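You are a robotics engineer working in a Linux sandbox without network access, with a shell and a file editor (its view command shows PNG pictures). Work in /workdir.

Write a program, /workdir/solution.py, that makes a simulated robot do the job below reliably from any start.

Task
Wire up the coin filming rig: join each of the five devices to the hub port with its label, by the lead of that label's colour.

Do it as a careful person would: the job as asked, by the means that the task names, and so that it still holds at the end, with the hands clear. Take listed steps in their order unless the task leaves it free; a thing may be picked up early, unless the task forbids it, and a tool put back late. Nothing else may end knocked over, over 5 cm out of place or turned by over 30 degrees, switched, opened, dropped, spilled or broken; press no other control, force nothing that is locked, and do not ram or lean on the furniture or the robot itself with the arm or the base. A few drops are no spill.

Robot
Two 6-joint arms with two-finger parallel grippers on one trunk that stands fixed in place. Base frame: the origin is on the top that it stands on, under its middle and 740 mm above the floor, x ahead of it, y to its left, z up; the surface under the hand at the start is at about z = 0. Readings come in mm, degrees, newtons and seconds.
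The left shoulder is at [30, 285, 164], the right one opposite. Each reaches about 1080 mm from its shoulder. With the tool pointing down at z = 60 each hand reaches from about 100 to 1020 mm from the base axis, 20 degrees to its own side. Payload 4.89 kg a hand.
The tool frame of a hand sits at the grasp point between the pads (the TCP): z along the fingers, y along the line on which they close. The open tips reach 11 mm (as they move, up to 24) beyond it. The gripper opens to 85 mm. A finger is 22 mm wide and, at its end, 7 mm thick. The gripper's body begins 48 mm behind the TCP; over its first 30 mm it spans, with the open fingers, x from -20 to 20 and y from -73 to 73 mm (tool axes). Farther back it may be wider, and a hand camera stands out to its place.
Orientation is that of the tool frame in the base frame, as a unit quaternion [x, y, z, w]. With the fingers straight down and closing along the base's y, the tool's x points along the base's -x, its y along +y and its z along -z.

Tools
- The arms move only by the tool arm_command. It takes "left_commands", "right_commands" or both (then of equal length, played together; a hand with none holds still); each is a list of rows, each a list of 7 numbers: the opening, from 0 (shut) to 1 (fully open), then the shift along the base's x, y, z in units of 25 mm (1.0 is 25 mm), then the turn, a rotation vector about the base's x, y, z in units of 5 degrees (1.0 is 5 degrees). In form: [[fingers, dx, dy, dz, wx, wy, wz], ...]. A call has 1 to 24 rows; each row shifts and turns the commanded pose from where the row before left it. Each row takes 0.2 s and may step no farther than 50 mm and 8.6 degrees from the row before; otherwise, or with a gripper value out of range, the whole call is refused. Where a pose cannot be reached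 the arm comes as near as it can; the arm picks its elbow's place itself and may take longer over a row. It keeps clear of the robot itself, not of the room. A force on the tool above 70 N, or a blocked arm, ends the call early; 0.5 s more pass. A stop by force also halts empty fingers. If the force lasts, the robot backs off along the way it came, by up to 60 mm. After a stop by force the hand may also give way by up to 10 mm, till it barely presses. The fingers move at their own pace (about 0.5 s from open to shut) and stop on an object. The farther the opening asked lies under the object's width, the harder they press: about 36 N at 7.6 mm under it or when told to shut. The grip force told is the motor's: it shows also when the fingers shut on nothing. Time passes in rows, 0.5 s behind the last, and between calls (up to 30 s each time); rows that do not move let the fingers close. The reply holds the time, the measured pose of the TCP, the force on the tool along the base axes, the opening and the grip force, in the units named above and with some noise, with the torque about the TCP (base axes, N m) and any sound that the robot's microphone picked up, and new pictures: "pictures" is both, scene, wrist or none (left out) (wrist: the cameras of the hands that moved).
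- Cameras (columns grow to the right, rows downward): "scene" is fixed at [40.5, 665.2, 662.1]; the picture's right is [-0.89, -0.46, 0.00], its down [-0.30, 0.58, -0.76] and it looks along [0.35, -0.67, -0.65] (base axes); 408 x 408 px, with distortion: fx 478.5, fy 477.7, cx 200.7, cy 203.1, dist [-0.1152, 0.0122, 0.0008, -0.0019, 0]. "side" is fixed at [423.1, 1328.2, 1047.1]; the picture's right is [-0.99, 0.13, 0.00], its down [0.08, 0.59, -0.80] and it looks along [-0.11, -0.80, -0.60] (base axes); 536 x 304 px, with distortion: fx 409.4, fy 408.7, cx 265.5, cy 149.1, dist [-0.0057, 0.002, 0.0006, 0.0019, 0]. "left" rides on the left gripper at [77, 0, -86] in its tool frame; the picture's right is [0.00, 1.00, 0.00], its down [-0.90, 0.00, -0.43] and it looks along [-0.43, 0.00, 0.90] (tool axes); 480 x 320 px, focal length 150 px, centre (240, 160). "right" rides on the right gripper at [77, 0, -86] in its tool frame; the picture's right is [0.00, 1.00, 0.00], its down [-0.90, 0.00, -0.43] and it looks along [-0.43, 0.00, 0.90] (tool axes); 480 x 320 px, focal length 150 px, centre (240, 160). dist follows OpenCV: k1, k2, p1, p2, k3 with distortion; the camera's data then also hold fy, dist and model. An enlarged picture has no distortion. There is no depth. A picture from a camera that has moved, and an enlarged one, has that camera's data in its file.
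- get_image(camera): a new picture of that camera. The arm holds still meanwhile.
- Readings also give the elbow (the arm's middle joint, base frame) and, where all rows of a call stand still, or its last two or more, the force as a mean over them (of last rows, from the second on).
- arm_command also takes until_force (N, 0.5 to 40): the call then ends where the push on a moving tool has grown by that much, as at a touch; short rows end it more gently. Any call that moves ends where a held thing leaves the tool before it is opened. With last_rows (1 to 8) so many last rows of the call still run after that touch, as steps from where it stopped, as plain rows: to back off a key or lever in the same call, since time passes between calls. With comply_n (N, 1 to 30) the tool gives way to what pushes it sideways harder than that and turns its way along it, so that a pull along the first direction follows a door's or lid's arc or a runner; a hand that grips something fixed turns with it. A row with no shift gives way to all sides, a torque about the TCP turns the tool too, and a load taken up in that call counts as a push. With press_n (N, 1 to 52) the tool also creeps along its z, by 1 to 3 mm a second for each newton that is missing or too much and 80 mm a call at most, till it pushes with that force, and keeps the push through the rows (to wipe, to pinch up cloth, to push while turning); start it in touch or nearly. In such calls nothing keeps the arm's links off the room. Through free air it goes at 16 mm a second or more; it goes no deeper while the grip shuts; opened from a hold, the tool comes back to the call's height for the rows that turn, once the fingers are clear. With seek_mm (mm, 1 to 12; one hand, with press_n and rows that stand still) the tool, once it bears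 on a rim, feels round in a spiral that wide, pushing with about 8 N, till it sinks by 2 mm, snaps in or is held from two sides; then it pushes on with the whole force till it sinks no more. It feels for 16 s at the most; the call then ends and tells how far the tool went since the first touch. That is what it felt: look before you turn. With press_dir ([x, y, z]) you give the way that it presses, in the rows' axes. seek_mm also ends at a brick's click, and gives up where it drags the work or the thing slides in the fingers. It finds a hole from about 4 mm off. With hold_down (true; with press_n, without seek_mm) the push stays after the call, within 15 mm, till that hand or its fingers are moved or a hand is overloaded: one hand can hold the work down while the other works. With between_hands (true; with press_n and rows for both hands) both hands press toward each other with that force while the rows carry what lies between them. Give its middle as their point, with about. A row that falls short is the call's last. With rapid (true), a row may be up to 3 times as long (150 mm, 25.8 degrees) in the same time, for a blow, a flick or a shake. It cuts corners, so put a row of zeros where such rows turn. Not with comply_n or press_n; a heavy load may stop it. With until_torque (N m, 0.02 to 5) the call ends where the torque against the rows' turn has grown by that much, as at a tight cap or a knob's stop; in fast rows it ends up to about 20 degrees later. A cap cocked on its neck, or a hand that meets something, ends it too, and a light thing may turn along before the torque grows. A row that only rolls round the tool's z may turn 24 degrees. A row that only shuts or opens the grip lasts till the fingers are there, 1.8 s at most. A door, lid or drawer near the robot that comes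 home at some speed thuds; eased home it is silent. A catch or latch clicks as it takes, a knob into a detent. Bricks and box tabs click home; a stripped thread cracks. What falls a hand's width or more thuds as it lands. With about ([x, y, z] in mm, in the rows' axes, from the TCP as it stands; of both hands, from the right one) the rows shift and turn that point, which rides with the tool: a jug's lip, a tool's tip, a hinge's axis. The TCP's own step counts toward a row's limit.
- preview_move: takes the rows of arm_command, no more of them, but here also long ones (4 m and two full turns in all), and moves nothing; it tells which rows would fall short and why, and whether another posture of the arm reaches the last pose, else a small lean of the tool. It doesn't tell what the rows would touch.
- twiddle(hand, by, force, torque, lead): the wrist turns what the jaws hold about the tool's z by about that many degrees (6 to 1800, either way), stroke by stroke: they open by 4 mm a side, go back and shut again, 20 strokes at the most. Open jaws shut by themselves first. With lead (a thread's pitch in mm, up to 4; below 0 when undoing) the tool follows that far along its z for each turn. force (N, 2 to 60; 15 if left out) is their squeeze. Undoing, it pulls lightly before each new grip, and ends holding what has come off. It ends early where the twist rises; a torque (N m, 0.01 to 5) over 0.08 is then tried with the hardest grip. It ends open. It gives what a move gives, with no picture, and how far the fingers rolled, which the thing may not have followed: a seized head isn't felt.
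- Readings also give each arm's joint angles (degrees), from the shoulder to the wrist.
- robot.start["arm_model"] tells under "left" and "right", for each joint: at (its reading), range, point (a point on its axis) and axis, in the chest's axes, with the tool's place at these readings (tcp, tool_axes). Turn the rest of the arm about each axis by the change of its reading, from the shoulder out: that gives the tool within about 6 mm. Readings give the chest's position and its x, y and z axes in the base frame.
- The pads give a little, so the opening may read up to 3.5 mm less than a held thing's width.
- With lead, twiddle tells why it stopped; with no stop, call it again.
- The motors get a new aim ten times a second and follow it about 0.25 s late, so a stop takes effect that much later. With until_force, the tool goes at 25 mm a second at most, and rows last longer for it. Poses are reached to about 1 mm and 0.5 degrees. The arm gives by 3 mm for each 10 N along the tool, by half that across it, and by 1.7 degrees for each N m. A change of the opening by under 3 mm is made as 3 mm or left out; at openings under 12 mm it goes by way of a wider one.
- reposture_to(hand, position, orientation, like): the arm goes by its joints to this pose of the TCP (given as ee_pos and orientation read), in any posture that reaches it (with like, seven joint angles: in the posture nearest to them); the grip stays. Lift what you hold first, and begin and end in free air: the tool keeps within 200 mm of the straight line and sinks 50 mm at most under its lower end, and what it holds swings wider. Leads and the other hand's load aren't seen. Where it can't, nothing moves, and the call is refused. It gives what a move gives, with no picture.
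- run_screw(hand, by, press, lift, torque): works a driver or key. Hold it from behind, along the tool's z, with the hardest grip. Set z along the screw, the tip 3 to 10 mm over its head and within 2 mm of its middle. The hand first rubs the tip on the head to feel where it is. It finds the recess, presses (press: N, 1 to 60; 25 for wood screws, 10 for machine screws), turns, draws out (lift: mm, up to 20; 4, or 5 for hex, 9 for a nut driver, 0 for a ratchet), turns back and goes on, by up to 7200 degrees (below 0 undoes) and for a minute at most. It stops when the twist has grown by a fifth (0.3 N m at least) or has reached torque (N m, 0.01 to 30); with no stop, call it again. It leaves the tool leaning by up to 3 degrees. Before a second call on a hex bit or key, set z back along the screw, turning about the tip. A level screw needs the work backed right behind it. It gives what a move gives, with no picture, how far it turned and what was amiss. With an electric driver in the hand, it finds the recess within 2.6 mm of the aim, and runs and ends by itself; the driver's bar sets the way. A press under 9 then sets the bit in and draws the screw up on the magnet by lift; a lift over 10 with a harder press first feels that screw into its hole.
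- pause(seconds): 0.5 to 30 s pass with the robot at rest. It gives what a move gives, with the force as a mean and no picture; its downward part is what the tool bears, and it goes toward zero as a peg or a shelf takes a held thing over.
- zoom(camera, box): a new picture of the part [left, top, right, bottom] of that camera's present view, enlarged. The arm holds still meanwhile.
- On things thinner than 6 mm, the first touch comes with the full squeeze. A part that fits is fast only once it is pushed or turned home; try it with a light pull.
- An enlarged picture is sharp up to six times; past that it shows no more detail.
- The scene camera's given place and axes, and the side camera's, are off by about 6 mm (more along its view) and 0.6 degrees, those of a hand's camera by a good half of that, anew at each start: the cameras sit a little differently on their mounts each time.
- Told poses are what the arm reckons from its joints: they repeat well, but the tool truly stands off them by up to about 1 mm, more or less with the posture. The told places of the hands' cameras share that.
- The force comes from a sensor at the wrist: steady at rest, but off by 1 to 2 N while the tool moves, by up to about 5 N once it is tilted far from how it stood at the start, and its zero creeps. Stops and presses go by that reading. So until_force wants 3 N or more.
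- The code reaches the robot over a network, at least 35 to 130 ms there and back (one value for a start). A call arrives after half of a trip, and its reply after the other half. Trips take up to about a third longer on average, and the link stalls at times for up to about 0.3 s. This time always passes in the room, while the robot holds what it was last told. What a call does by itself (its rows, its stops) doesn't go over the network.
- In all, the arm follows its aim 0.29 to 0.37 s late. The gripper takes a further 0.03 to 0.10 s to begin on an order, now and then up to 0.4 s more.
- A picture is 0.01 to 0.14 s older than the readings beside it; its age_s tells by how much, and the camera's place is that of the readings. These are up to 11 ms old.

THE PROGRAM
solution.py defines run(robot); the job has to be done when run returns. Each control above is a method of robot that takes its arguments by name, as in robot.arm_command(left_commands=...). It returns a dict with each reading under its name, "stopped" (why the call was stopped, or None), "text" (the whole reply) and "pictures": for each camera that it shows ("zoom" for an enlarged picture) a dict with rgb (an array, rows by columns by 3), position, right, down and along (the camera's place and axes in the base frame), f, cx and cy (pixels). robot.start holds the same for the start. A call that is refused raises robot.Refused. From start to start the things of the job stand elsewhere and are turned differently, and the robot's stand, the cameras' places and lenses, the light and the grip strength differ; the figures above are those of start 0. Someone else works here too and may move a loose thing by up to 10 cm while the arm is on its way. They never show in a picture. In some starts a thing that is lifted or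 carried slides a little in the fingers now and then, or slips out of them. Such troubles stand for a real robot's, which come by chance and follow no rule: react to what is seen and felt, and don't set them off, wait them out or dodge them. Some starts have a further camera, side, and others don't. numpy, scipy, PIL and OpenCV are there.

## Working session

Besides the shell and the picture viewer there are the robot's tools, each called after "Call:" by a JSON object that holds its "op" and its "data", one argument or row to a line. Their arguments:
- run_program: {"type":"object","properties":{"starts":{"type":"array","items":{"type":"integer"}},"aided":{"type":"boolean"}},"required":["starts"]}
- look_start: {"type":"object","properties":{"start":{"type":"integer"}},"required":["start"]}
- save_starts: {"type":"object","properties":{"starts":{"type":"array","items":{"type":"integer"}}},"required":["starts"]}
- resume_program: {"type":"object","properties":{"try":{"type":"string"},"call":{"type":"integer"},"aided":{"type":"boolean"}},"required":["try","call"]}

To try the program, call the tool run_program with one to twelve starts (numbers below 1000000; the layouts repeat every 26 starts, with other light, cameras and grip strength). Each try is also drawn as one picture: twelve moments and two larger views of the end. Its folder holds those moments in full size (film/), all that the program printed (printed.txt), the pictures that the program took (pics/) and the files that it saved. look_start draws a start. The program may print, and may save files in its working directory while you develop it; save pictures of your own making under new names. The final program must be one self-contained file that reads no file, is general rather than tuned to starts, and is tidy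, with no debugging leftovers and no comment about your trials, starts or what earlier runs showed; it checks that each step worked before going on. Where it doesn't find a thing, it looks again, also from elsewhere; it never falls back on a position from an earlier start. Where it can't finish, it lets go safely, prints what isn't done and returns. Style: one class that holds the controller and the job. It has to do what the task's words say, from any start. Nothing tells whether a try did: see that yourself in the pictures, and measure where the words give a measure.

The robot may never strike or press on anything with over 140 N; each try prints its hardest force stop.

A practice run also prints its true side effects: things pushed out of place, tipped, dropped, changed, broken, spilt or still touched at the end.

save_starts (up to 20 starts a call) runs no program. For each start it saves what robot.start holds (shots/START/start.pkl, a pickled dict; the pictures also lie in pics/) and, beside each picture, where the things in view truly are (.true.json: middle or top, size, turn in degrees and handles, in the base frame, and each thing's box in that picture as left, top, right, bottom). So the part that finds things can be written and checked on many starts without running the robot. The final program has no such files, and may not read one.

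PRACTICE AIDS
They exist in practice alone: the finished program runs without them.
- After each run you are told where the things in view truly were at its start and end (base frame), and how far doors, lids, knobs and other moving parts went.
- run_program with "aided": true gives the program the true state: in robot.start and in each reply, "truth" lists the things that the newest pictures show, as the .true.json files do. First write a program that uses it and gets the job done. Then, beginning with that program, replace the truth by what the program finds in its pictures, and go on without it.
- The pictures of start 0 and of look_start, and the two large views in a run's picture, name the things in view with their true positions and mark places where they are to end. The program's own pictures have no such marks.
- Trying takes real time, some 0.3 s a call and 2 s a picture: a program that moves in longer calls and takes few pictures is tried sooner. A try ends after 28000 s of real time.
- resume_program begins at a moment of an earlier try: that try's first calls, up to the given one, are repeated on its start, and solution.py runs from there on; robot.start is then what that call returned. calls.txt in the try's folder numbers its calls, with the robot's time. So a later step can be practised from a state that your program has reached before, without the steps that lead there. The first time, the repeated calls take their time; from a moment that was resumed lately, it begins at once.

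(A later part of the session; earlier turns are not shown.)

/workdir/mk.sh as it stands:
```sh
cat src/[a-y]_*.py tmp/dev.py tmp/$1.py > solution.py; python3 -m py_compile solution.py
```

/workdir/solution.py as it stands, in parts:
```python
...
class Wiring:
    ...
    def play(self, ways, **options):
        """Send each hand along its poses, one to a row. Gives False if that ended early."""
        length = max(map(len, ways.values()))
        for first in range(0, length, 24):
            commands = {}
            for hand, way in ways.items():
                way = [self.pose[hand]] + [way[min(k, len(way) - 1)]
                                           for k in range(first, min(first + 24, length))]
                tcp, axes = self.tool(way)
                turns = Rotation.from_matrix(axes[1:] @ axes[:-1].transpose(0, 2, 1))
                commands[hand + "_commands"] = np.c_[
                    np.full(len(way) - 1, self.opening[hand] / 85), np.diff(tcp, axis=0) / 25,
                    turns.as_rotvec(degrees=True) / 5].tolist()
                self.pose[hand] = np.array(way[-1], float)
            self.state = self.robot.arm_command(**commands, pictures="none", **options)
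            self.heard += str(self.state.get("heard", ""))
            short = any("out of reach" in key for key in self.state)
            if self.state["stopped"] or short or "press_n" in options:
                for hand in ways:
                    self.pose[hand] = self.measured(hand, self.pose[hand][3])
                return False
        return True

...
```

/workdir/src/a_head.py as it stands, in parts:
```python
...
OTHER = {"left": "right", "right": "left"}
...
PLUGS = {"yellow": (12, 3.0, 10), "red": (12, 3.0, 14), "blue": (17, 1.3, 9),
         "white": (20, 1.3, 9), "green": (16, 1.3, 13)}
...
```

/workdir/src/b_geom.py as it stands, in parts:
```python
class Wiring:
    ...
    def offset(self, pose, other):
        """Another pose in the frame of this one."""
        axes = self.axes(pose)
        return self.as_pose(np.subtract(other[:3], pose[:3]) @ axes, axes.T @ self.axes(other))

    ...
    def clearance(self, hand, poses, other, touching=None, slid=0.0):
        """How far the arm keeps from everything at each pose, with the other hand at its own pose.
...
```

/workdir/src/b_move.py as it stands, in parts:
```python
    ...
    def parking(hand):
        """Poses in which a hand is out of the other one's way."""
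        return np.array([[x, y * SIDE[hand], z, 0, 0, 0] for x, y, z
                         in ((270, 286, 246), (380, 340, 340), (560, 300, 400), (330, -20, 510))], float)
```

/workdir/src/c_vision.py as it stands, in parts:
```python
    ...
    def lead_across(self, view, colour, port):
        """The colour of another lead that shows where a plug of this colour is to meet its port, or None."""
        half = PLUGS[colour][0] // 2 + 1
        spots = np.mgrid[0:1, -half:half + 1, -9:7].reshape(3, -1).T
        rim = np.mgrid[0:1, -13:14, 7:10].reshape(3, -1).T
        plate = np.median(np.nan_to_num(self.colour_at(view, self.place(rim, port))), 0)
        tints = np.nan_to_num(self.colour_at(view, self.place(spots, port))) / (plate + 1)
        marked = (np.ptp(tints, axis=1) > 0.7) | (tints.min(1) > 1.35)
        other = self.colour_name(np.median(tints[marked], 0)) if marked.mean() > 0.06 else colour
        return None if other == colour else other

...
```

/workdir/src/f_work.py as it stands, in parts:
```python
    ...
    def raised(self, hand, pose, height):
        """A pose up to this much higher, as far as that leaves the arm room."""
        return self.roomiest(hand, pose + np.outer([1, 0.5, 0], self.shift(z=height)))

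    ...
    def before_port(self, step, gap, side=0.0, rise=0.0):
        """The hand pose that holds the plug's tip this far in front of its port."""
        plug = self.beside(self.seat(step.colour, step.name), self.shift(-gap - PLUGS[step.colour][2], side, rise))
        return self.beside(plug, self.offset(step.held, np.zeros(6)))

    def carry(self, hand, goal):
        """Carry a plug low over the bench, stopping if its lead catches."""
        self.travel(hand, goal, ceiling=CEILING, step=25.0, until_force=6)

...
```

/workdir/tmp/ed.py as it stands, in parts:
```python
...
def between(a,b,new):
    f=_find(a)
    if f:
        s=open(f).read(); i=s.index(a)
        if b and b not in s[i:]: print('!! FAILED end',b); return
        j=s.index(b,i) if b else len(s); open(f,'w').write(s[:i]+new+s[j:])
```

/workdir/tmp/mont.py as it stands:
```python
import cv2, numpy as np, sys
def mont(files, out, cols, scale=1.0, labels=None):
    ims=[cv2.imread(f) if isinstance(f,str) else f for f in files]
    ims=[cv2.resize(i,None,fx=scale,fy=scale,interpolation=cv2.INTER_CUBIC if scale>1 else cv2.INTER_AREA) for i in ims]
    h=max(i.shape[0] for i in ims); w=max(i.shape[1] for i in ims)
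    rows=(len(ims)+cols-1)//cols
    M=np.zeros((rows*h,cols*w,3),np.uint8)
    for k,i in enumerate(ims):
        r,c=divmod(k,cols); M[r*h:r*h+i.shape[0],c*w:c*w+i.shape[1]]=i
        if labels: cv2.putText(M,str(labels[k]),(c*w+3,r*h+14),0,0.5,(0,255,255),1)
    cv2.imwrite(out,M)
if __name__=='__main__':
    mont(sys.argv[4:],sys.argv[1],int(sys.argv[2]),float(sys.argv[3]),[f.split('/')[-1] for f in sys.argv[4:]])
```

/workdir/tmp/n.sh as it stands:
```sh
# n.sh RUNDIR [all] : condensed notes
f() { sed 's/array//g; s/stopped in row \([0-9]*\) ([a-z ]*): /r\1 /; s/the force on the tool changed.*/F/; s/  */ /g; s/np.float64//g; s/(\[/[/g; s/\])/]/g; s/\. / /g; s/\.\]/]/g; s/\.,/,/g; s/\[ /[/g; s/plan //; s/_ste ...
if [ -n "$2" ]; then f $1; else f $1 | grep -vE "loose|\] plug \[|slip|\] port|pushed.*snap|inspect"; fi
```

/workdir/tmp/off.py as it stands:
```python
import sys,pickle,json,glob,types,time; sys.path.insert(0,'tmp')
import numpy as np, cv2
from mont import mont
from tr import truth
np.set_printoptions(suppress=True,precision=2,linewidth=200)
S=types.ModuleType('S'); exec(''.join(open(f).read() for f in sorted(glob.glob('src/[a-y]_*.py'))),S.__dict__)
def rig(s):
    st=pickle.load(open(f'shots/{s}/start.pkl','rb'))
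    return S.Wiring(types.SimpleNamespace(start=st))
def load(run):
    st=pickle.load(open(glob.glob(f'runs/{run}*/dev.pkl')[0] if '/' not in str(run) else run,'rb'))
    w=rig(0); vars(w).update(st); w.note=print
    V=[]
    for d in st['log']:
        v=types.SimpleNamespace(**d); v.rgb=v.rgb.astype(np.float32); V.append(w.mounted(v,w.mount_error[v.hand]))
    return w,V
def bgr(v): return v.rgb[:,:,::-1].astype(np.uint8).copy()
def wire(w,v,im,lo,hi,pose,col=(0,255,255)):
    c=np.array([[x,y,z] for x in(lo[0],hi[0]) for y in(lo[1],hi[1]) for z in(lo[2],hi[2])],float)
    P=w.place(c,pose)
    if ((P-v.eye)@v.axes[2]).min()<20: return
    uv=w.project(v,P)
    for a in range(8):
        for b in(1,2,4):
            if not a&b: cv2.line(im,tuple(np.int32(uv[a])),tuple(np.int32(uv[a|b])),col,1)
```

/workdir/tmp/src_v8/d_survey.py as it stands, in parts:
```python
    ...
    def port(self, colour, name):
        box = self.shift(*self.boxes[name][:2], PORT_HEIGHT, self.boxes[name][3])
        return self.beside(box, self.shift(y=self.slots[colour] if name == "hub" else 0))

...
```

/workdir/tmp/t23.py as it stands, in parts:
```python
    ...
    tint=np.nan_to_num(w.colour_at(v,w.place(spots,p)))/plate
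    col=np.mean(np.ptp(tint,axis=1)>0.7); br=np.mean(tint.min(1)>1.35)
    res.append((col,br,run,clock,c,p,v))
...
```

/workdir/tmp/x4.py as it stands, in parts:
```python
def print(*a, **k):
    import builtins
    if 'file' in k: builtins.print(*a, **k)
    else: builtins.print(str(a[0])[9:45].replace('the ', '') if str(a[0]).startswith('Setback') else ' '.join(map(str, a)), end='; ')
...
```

```bash
cd /workdir; sh tmp/n.sh 053_start337 all | grep -v "inspect [rbwg]" | cut -c1-140;  sh mk.sh x11; echo "START = 313; PORT = ('red', 'red')" >> solution.py; sed -n 100,128p runs/042_start313/calls.txt | sed 's/arm_command/A/; s/zoom/Z/' | tr '\n' ';'
```

```text
[295] {'h': [416 -40 1] 'w': [416 -230 0] 'r': [416 219 0] 'y': [362 319 5] 'b': [415 119 -1] 'g': [394 -363 -13]} [417.07 -40.38] {right 'l
[297] inspect yellow hub 0.93 0.0 -0.0 0.0 0.0
[297] inspect yellow yellow 1.0 0.0 3.62 -0.05 0.02
[297] {('red' 'red') ('red' 'hub') ('white' 'white') ('white' 'hub')}
[303] plug yellow hub [249 313 95] 2.4 0.0 (12 left [0 0 -25] [270 -286] [249 313 95] [388 36 0])
[312] loose [249.24 313.28 5.72 94.2 -2.06 -0.45] 0.97
[312] plug [249.22 313.31 5.78 94.34 -0 0.02] 0.97
[319] held 12.1 [2.55 0 -1.67 -0 -0 25.02]
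[335] port [415.69 35.36 26 -0.22] [0.11 -0.66 -0.25] 0.95
[335] slip [0.58 0.82] [0.43 0.37]
[346] pushed [3.42 0.42 0.29 -0.02 -0.06 -0.05] snap [7.9 1.6 -0.7]
[353] clearing (right [0 0 -35] [384 71 -46] [329 71 -46])
[369] held 2.7 [-1.38 0 -0.92 0 -0 34.9 ]
[387] inspect yellow hub 0.91 1.0 1.3 -1.84 0.64
[387] inspect yellow yellow 1.0 0.0 -0.0 0.0 0.0
[398] loose [399.54 35.35 27.44 -1.6 -7.83 0.64] 1.0
[398] plug [399.54 35.35 27.44 -1.6 -0 0.64] 1.0
[405] held 12.1 [4 -0 0.55 0 -0 14.89]
[409] pushed [6.1 -0.62 -0.92 -0.3 0.14 0.99] [1.8 -0.2 -0.2]
[413] pushed [6.09 -0.64 -0.88 -0.23 -0.21 0.75] [-1.8 -0.2 -0.3]
[422] inspect yellow hub 0.9 1.0 -0.64 -2.42 0.59
[422] inspect yellow yellow 1.0 0.0 -0.0 0.0 0.0
[428] plug yellow yellow [214 276 87] 2.4 0.0 (12 right [0 0 -8] [330 -20] [214 276 87] [334 317 5])
[442] loose [213.21 276.08 7.14 87.52 -2.94 0.71] 0.95
[442] plug [213.03 276.47 6.38 87.47 0 -0.1 ] 0.96
[448] held 12.1 [3.12 0 2.12 -0 -0 8.09]
[460] port [362.17 320.22 26 4.81] [0.09 1.19 0.05] 0.92
[460] slip [-0.09 0.5 ] [0.38 0.32]
[476] pushed [58.58 5.16 -0.28 -0.35 -0.33 2.6 ] snap [-0.5 0.0 -0.7]
[490] inspect yellow hub 0.91 1.0 -0.7 -0.95 0.57
[490] inspect yellow yellow 0.92 1.0 -0.62 1.02 0.9
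[490] filled 6
100 157.8 s Z;101 158.0 s Z;102 159.8 s A;103 161.5 s A;104 161.6 s Z;105 161.8 s Z;106 161.9 s Z;107 162.0 s Z;108 162.6 s Z;109 162.7 s Z;110 162.8 s Z;111 163.0 s Z;112 168.1 s A;113 176.4 s A;114 177.8 s A;115 177.9 s Z;116 180.4 s A;117 180.5 s Z;118 182.0 s A;119 183.3 s A;120 185.2 s A;121 186.8 s A;122 186.8 s Z;123 191.0 s A;124 194.2 s A;125 196.3 s A;126 196.5 s Z;127 196.6 s Z;128 201.7 s A;
```

```bash
cd /workdir; echo "Dev.would_trap = lambda s, p: 0" >> solution.py; tail -3 solution.py
```

```text
    again(robot, START, set(), 4)
START = 313; PORT = ('red', 'red')
Dev.would_trap = lambda s, p: 0
```

Call:
{"op": "resume_program", "data": {
  "try": "042_start313",
  "call": 103
}}

```text
start 313: the program ran to its end; ended at 425 s after 204 calls; force stops 0; side effects: none; picture: runs/054_start313/film.png
truly, at the start (base frame, mm): yellow lead middle [313.0, 328.0, 10.0]; yellow plug middle [246.0, 415.0, 6.0], turned 28.0 degrees; yellow plug middle [287.0, 437.0, 6.0], turned 28.0 degrees; red lead middle [213.0, 174.0, 6.0]; red plug middle [175.0, 297.0, 6.0], turned 2.0 degrees; red plug middle [223.0, 305.0, 6.0], turned 7.0 degrees; blue lead middle [200.0, 174.0, 3.0]; blue plug middle [154.0, 55.0, 6.0], turned 151.0 degrees; white lead middle [266.0, 51.0, 4.0]; white plug middle [242.0, -71.0, 7.0], turned 177.0 degrees; white plug middle [282.0, -77.0, 6.0], turned 176.0 degrees; green lead middle [222.0, -89.0, 3.0]; green plug middle [138.0, -188.0, 6.0], turned 151.0 degrees; microphone middle [415.0, 320.0, 96.0], turned -90.0 degrees; ring light middle [392.0, 437.0, 126.0], turned -80.0 degrees; preview monitor middle [398.0, -134.0, 91.0], turned -90.0 degrees
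truly, at the end (base frame, mm): yellow lead middle [278.0, 320.0, 7.0]; yellow plug middle [247.0, 414.0, 6.0], turned 3.0 degrees; yellow plug middle [287.0, 437.0, 6.0], turned 15.0 degrees; red lead middle [234.0, 136.0, 14.0]; red plug middle [232.0, 287.0, 7.0], turned -19.0 degrees; red plug middle [355.0, 98.0, 26.0], turned -90.0 degrees; blue lead middle [201.0, 170.0, 3.0]; blue plug middle [151.0, 50.0, 6.0], turned 149.0 degrees; white lead middle [265.0, 51.0, 5.0]; white plug middle [242.0, -71.0, 6.0], turned 178.0 degrees; white plug middle [282.0, -77.0, 6.0], turned 175.0 degrees; green lead middle [222.0, -89.0, 3.0]; green plug middle [178.0, -212.0, 6.0], turned 150.0 degrees; video camera middle [404.0, -277.0, 110.0], turned -87.0 degrees; video microscope middle [393.0, 220.0, 105.0], turned -91.0 degrees; microphone middle [415.0, 320.0, 96.0], turned -90.0 degrees
Setback: the yellow lead lies across the red port of the microphone.
Setback: the red port of the microphone is not where it was.
```

```bash
cd /workdir; sh tmp/n.sh 054_start313 all | grep -v "inspect [ybwg]" | cut -c1-140; python3 - <<'E'
import sys; sys.path.insert(0,'tmp')
from off import *
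w,V=load('runs/054_start313/dev.pkl')
vs=[v for v in V if v.tag in('measure_port','measure_lead')]
mont([bgr(v)[::-1,::-1].copy() for v in vs],'tmp/m1.png',3,1,[f'{v.tag} {v.clock:.0f}' for v in vs])
E
```

```text
[207] {'h': [366 60 -1] 'r': [365 319 1] 'w': [349 -135 1] 'y': [343 427 11] 'b': [343 220 -1] 'g': [354 -279 2]} [367.36 59.49] {left 'righ
[209] inspect red hub 0.96 1.0 0.52 0.7 0.54
[209] inspect red red 0.78 0.0 3.71 -0.67 0.12
[209] {('red' 'hub')}
[215] plug red red [293 283 70] 2.4 0.01 (12 right [0 0 -11] [380 340] [293 283 70] [333 319 1])
[231] loose [292.07 283.16 6.82 69.44 1.86 1.34] 1.0
[231] plug [292.36 283.6 6.07 69.64 0 0 ] 1.0
[237] held 12.0 [2.98 -0 1.21 -0 -0 10.86]
[247] port [364.29 319.48 26 0.42] [-1.14 0.21 -0.68] 0.92
[247] SETBACK the yellow lead lies across the red port of the microphone
[270] inspect red hub 0.96 1.0 0.35 1.36 0.52
[270] inspect red red 0.77 0.0 4.02 -0.56 0.12
[276] clearing (right [0 0 -10] [322 261 12] [267 261 12])
[298] held 2.9 [0.17 -0 2.37 0 0 9.68]
[320] inspect red hub 0.97 1.0 0.71 0.92 0.54
[320] inspect red red 0.97 0.0 -0.0 0.0 0.0
[331] loose [350.85 96.95 27.15 -0.64 -6.57 -0.34] 0.99
[331] plug [350.85 96.95 27.15 -0.64 -0 -0.34] 0.99
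[336] held 12.0 [3.46 -0 1.14 0 -0 14.94]
[340] pushed [4.89 -0.3 -0.22 -0.15 0.03 0.69] [-2.2 1.1 -0.3]
[344] pushed [4.95 -0.24 -0.06 -0.17 -0.09 1.62] [-1.9 0.7 0.0]
[352] inspect red hub 0.96 1.0 -0.59 0.86 0.61
[352] inspect red red 0.95 0.0 -0.0 0.0 0.0
[358] plug red red [233 284 76] 2.4 0.07 (12 right [0 0 -8] [330 -20] [233 284 76] [333 319 1])
[379] loose [232.6 284.24 7.42 75.96 -6.12 5.24] 0.88
[379] plug [232.6 284.24 7.42 75.96 -0 5.24] 0.88
[385] held 12.0 [3.44 0 1.93 -0 -0 7.97]
[400] SETBACK the red port of the microphone is not where it was
[422] inspect red hub 0.96 1.0 -0.63 0.76 0.59
[422] inspect red red 0.94 0.0 0.1 -0.66 0.02
[422] filled 1
```

View /workdir/tmp/m1.png

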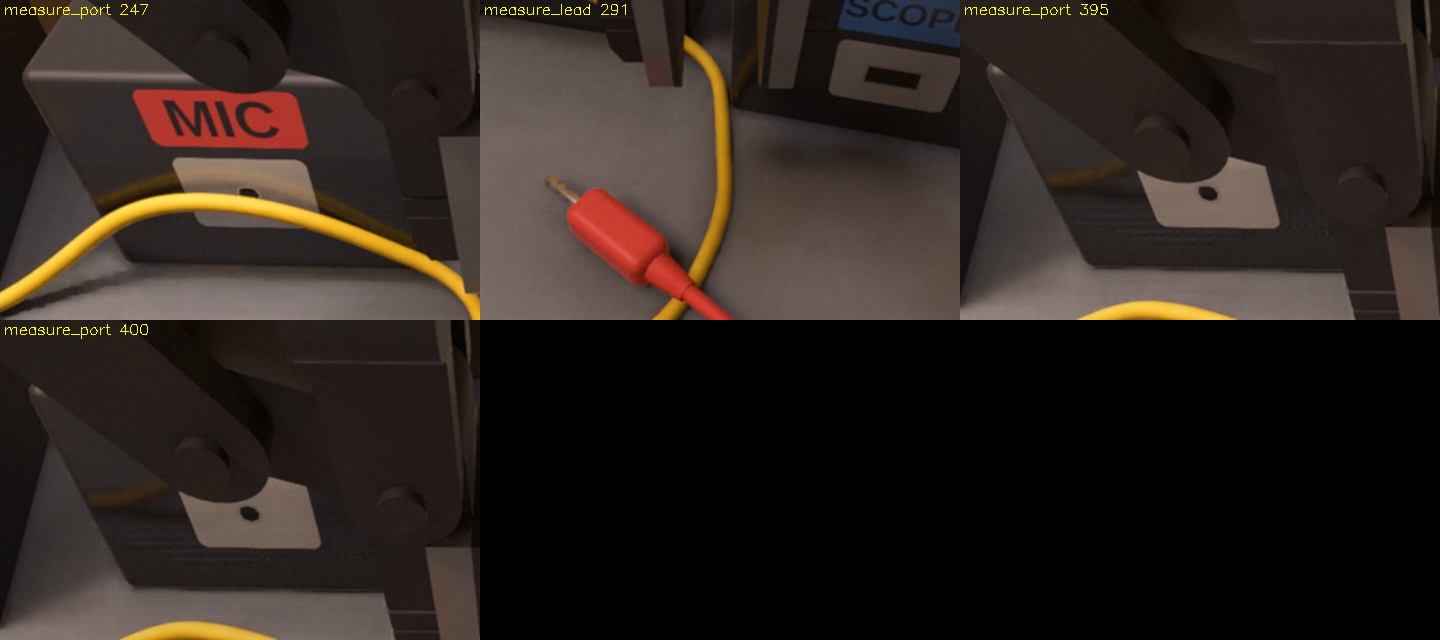

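```bash
cd /workdir; python3 - <<'E'
import sys; sys.path.insert(0,'tmp')
from off import *
w,V=load('runs/054_start313/dev.pkl')
for v in V:
    if v.tag=='measure_port': print(v.clock,v.pose,w.offset(w.port('red','red'),v.pose))
for pitch,park in ((8,3),(11,1)):
    step=types.SimpleNamespace(colour='red',name='red',held=np.array([3.4,0,1.9,0,0,pitch]))
    for side in (-1,1):
        stands=[w.before_port(step,gap,side*68,38)*[1,1,1,1,1,lean] for lean,gap in ((1, 25), (1, 12), (0.5, 12), (0, 12), (1, 50))]
        print(pitch,side,w.clearance('right',stands,w.parking('left')[park]))
# statistics of all port views
out=pickle.load(open('tmp/portviews.pkl','rb'))
R=[]
for run,clock,c,p,q,d in out:
    o=w.offset(p,d['pose']); R.append([o[0]+S.PLUGS[c][2],abs(o[1]),o[2],o[5],q])
R=np.array(R)
for lo,hi in ((-80,-55),(-55,-34),(-34,0)):
    for a,b in ((-30,-17),(-17,-9),(-9,5)):
        m=(R[:,0]>lo)&(R[:,0]<=hi)&(R[:,3]>a)&(R[:,3]<=b)
        if m.any(): print((lo,hi),(a,b),m.sum(),R[m,4].mean().round(2),R[m,4].min().round(2))
E
```

```text
247.1 [312.37 250.25  62.63   1.26  -0.12 -10.91] [-53.68 -68.07  36.63   0.49  -0.12 -10.91]
395.1 [286.85 249.93  61.42   0.91  -0.06  -7.91] [-79.2  -68.05  35.42   0.14  -0.06  -7.91]
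399.5 [286.65 250.43  61.62   0.91  -0.06  -7.91] [-79.4  -67.54  35.62   0.14  -0.06  -7.91]
8 -1 [17.63  6.48  1.22  0.01 40.84]
8 1 [ -6.28  -0.7    7.44  16.09 -15.98]
11 -1 [ 10.97  11.63   2.77   0.02 -13.77]
11 1 [-11.72  -6.41   4.39 -12.58 -20.68]
(-80, -55) (-30, -17) 2 1.0 1.0
(-55, -34) (-30, -17) 67 1.0 0.89
(-55, -34) (-17, -9) 141 0.99 0.89
(-55, -34) (-9, 5) 32 0.91 0.81
(-34, 0) (-17, -9) 3 1.0 1.0
(-34, 0) (-9, 5) 13 0.99 0.95
```

```bash
cd /workdir; cat > tmp/p.py <<'E'
from ed import *
between('''        for sides in ((near, -near), (-near, near)):''','''            self.carry(hand, self.raised(hand, stand, 30))''','''        stands = np.array([self.before_port(step, gap, side * 68, 38) * [1, 1, 1, 1, 1, lean]
                           for lean, gap in ((1, 25), (1, 12), (0.5, 12), (0, 12), (1, 50)) for side in (near, -near)])
        rooms = np.minimum(self.clearance(hand, stands, self.pose[OTHER[hand]]), 12)
        for stand in stands[np.argsort(-rooms, kind="stable")[:2]]:
''')
E
cd tmp && python3 p.py; cd ..; sh mk.sh x4; sed -n '/def measure_port/,/def move_box/p;/def plug_in/,/def leave_in_port/p;/def next_step/,/def undone/p' src/f_work.py; sed -n '/def clearing_step/,/def misses_near/p' src/e_plan.py
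```

```text
    def measure_port(self, step):
        """Carry the plug to where the camera sees past it to the port, and measure the port.

        Gives the colour of another lead that lies across the port, or None.
        """
        hand, near = step.hand, np.sign(self.pose[step.hand][1] - self.port(step.colour, step.name)[1]) or 1
        stands = np.array([self.before_port(step, gap, side * 68, 38) * [1, 1, 1, 1, 1, lean]
                           for lean, gap in ((1, 25), (1, 12), (0.5, 12), (0, 12), (1, 50)) for side in (near, -near)])
        rooms = np.minimum(self.clearance(hand, stands, self.pose[OTHER[hand]]), 12)
        for stand in stands[np.argsort(-rooms, kind="stable")[:2]]:
            self.carry(hand, self.raised(hand, stand, 30))
            self.move(hand, stand, step=15.0, until_force=6)
            port = self.port(step.colour, step.name)
            view = self.look(hand, port[:3] + [0, 0, 10], 110)
            pose, quality, _ = self.fit_ports(view, port, [0])
            if quality < 0.75:
                ports = [port for port in self.spot_ports(view) if port[1] == step.colour]
                quality, _, pose = max(ports, key=lambda port: port[0], default=(0, None, None))
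            if quality > 0.7:
                self.note("port", pose[:4], self.offset(port, pose)[[0, 1, 3]], quality)
                self.move_box(step.colour, step.name, pose)
                return self.lead_across(view, step.colour, pose)
        raise RuntimeError(f"the {step.colour} port of the {BOXES[step.name][0]} is not where it was")

    def move_box(self, colour, name, port):
    def plug_in(self, step):
        """Take a plug to its port and push it home, trying a little lower and higher if need be."""
        hand, colour, name = step.hand, step.colour, step.name
        self.take(step)
        first = self.ends_in_hand(step)
        self.move(hand, self.raised(hand, self.pose[hand] + self.shift(z=45), 35), step=15.0, until_force=6)
        for rise in np.copysign(1.5, first.sum()) * np.array([0, -1, 1]):
            across = self.measure_port(step)
            if across and self.cleared.count((colour, name)) < 3:
                # A lead that is fast at both ends would spring back, so it is drawn out afterwards.
                self.in_the_way = across, (colour, name)
                if self.free_ports(across):
                    raise RuntimeError(f"the {across} lead lies across the {colour} port of the {BOXES[name][0]}")
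            ends = self.ends_in_hand(step)
            self.note("slip", ends - first, first)
            if np.minimum(np.abs(ends - first), np.abs(ends)).max() > (1.3 if rise else 2.2):
                raise RuntimeError(f"the {colour} plug has slid in the fingers")
            self.move(hand, self.before_port(step, 5, rise=30), self.before_port(step, 5, rise=rise),
                      step=20.0, until_force=6)
            self.settle(hand, self.before_port(step, 3, rise=rise))
            snapped = self.push(step)
            entered = snapped or self.is_entered(step)
            if snapped or (entered and (self.push(step, True) or self.push(step, True, comply_n=4))):
                return self.leave_in_port(step)
            self.move(hand, self.before_port(step, 5, rise=rise), step=10.0)
            if entered and self.is_entered(step):
                # The plug is stuck and its box has come along: put that back, to be pressed again.
                self.note("stuck")
                self.push(step)
                self.in_doubt = True
                return self.leave_in_port(step)
            self.move(hand, self.before_port(step, 5, rise=30), step=10.0)
            if entered:
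                break
        raise RuntimeError(f"the {colour} plug does not go into the {BOXES[name][0]}")

    def leave_in_port(self, step):
    def next_step(self):
        """Take stock and say what to do next; None if nothing is to be seen that can be done."""
        self.go_home()
        if self.in_doubt or "pop" in self.heard or not any(map(self.free_ports, COLOURS)):
            self.inspect()
            self.go_home()
        if self.in_the_way:
            # Once that lead is away, a plug that is found in the port gets pressed home again.
            (colour, port), self.in_the_way, self.in_doubt = self.in_the_way, None, True
            self.cleared.append(port)
            step = self.clearing_step([self.look_round(hand) for hand in HANDS], colour, self.port(*port))
            self.note("clearing", step and (step.hand, step.grasp[3:], step.pose[[0, 1, 3]].round(), step.goal[[0, 1, 3]].round()))
            self.filled.discard(port)
            return step
        step = next(filter(None, (self.press_step(*port) for port in sorted(self.ajar)
                                  if self.pressed.count(port) < 5)), None)
        if step or not any(map(self.free_ports, COLOURS)):
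            return step
        charts = [self.look_round(hand) for hand in HANDS]
        plugs = self.loose_plugs(charts)
        begun = {colour for colour in COLOURS if len(self.free_ports(colour)) == 1}
        if begun <= {plug.colour for plug in plugs if self.misses_near(plug.colour, plug.pose) < 3}:
            step = self.choose(plugs)
        if step is None:
            charts += [self.look_from_elsewhere(hand) for hand in HANDS]
            step = self.choose(self.loose_plugs(charts) + self.loose_ends(charts))
        return step

    def undone(self):
    def clearing_step(self, charts, colour, port):
        """A step that draws a lead a little way back from a port which it lies across, or None."""
        chart = self.widened(min(charts, key=lambda chart: np.linalg.norm(chart.views[0].eye - port[:3])), charts)
        starts = port + self.random.normal(0, [20, 20, 0, 180, 0, 0], (400, 6))
        lead = max((self.trace(chart, colour, start) for start in starts), key=len)
        end = SimpleNamespace(colour=colour, name=colour, pose=lead[0], quality=0, chart=chart, lead=lead)
        end.taken = self.taken(end)
        return self.aside_step(end, [
            (handle.costs.min() + 0.3 * handle.along + 50 * self.crowding(end, goal, CORD), handle, goal)
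            for handle in self.handles(end, np.inf) for goal in handle.pose + [self.shift(-55), self.shift(-45)]])

    def aside_step(self, plug, options):
        """The cheapest step that can be taken out of these costs, handles and goals, or None."""
        for _, handle, goal in sorted(options, key=lambda option: option[0])[:60]:
            costs = np.maximum(handle.costs, self.hold_costs(goal, handle.width, handle.grasps)[:, :, 0])
            step = self.cheapest(self.lay_aside, plug, costs, handle.grasps, handle.pose, handle.width,
                                 goal + self.shift(z=25))
            if step:
                return step
        return None

    def misses_near(self, colour, pose, reach=15):
```

```bash
cd /workdir; sed -i 's/col=np.mean(np.ptp(tint,axis=1)>0.7); br=np.mean(tint.min(1)>1.35)/col=np.mean(np.ptp(tint,axis=1)>0.5); br=np.mean(tint.min(1)>1.25)/' tmp/t23.py; python3 tmp/t23.py | head -9; sed -i 's/marked = (np.ptp(tints, axis=1) > 0.7) | (tints.min(1) > 1.35)/marked = (np.ptp(tints, axis=1) > 0.5) | (tints.min(1) > 1.3)/' src/c_vision.py; sh mk.sh x4
```

```text
0.38 0.0 044_start105 476.6 yellow
0.37 0.0 042_start313 148 red
0.26 0.0 040_start296 405.5 blue
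0.26 0.0 044_start53 482.9 yellow
0.21 0.0 045_start337 239 yellow
0.0 0.0 040_start272 77.1 red
0.0 0.0 040_start272 120.9 red
0.0 0.0 040_start272 168.8 white
0.0 0.0 040_start272 214.6 white
```

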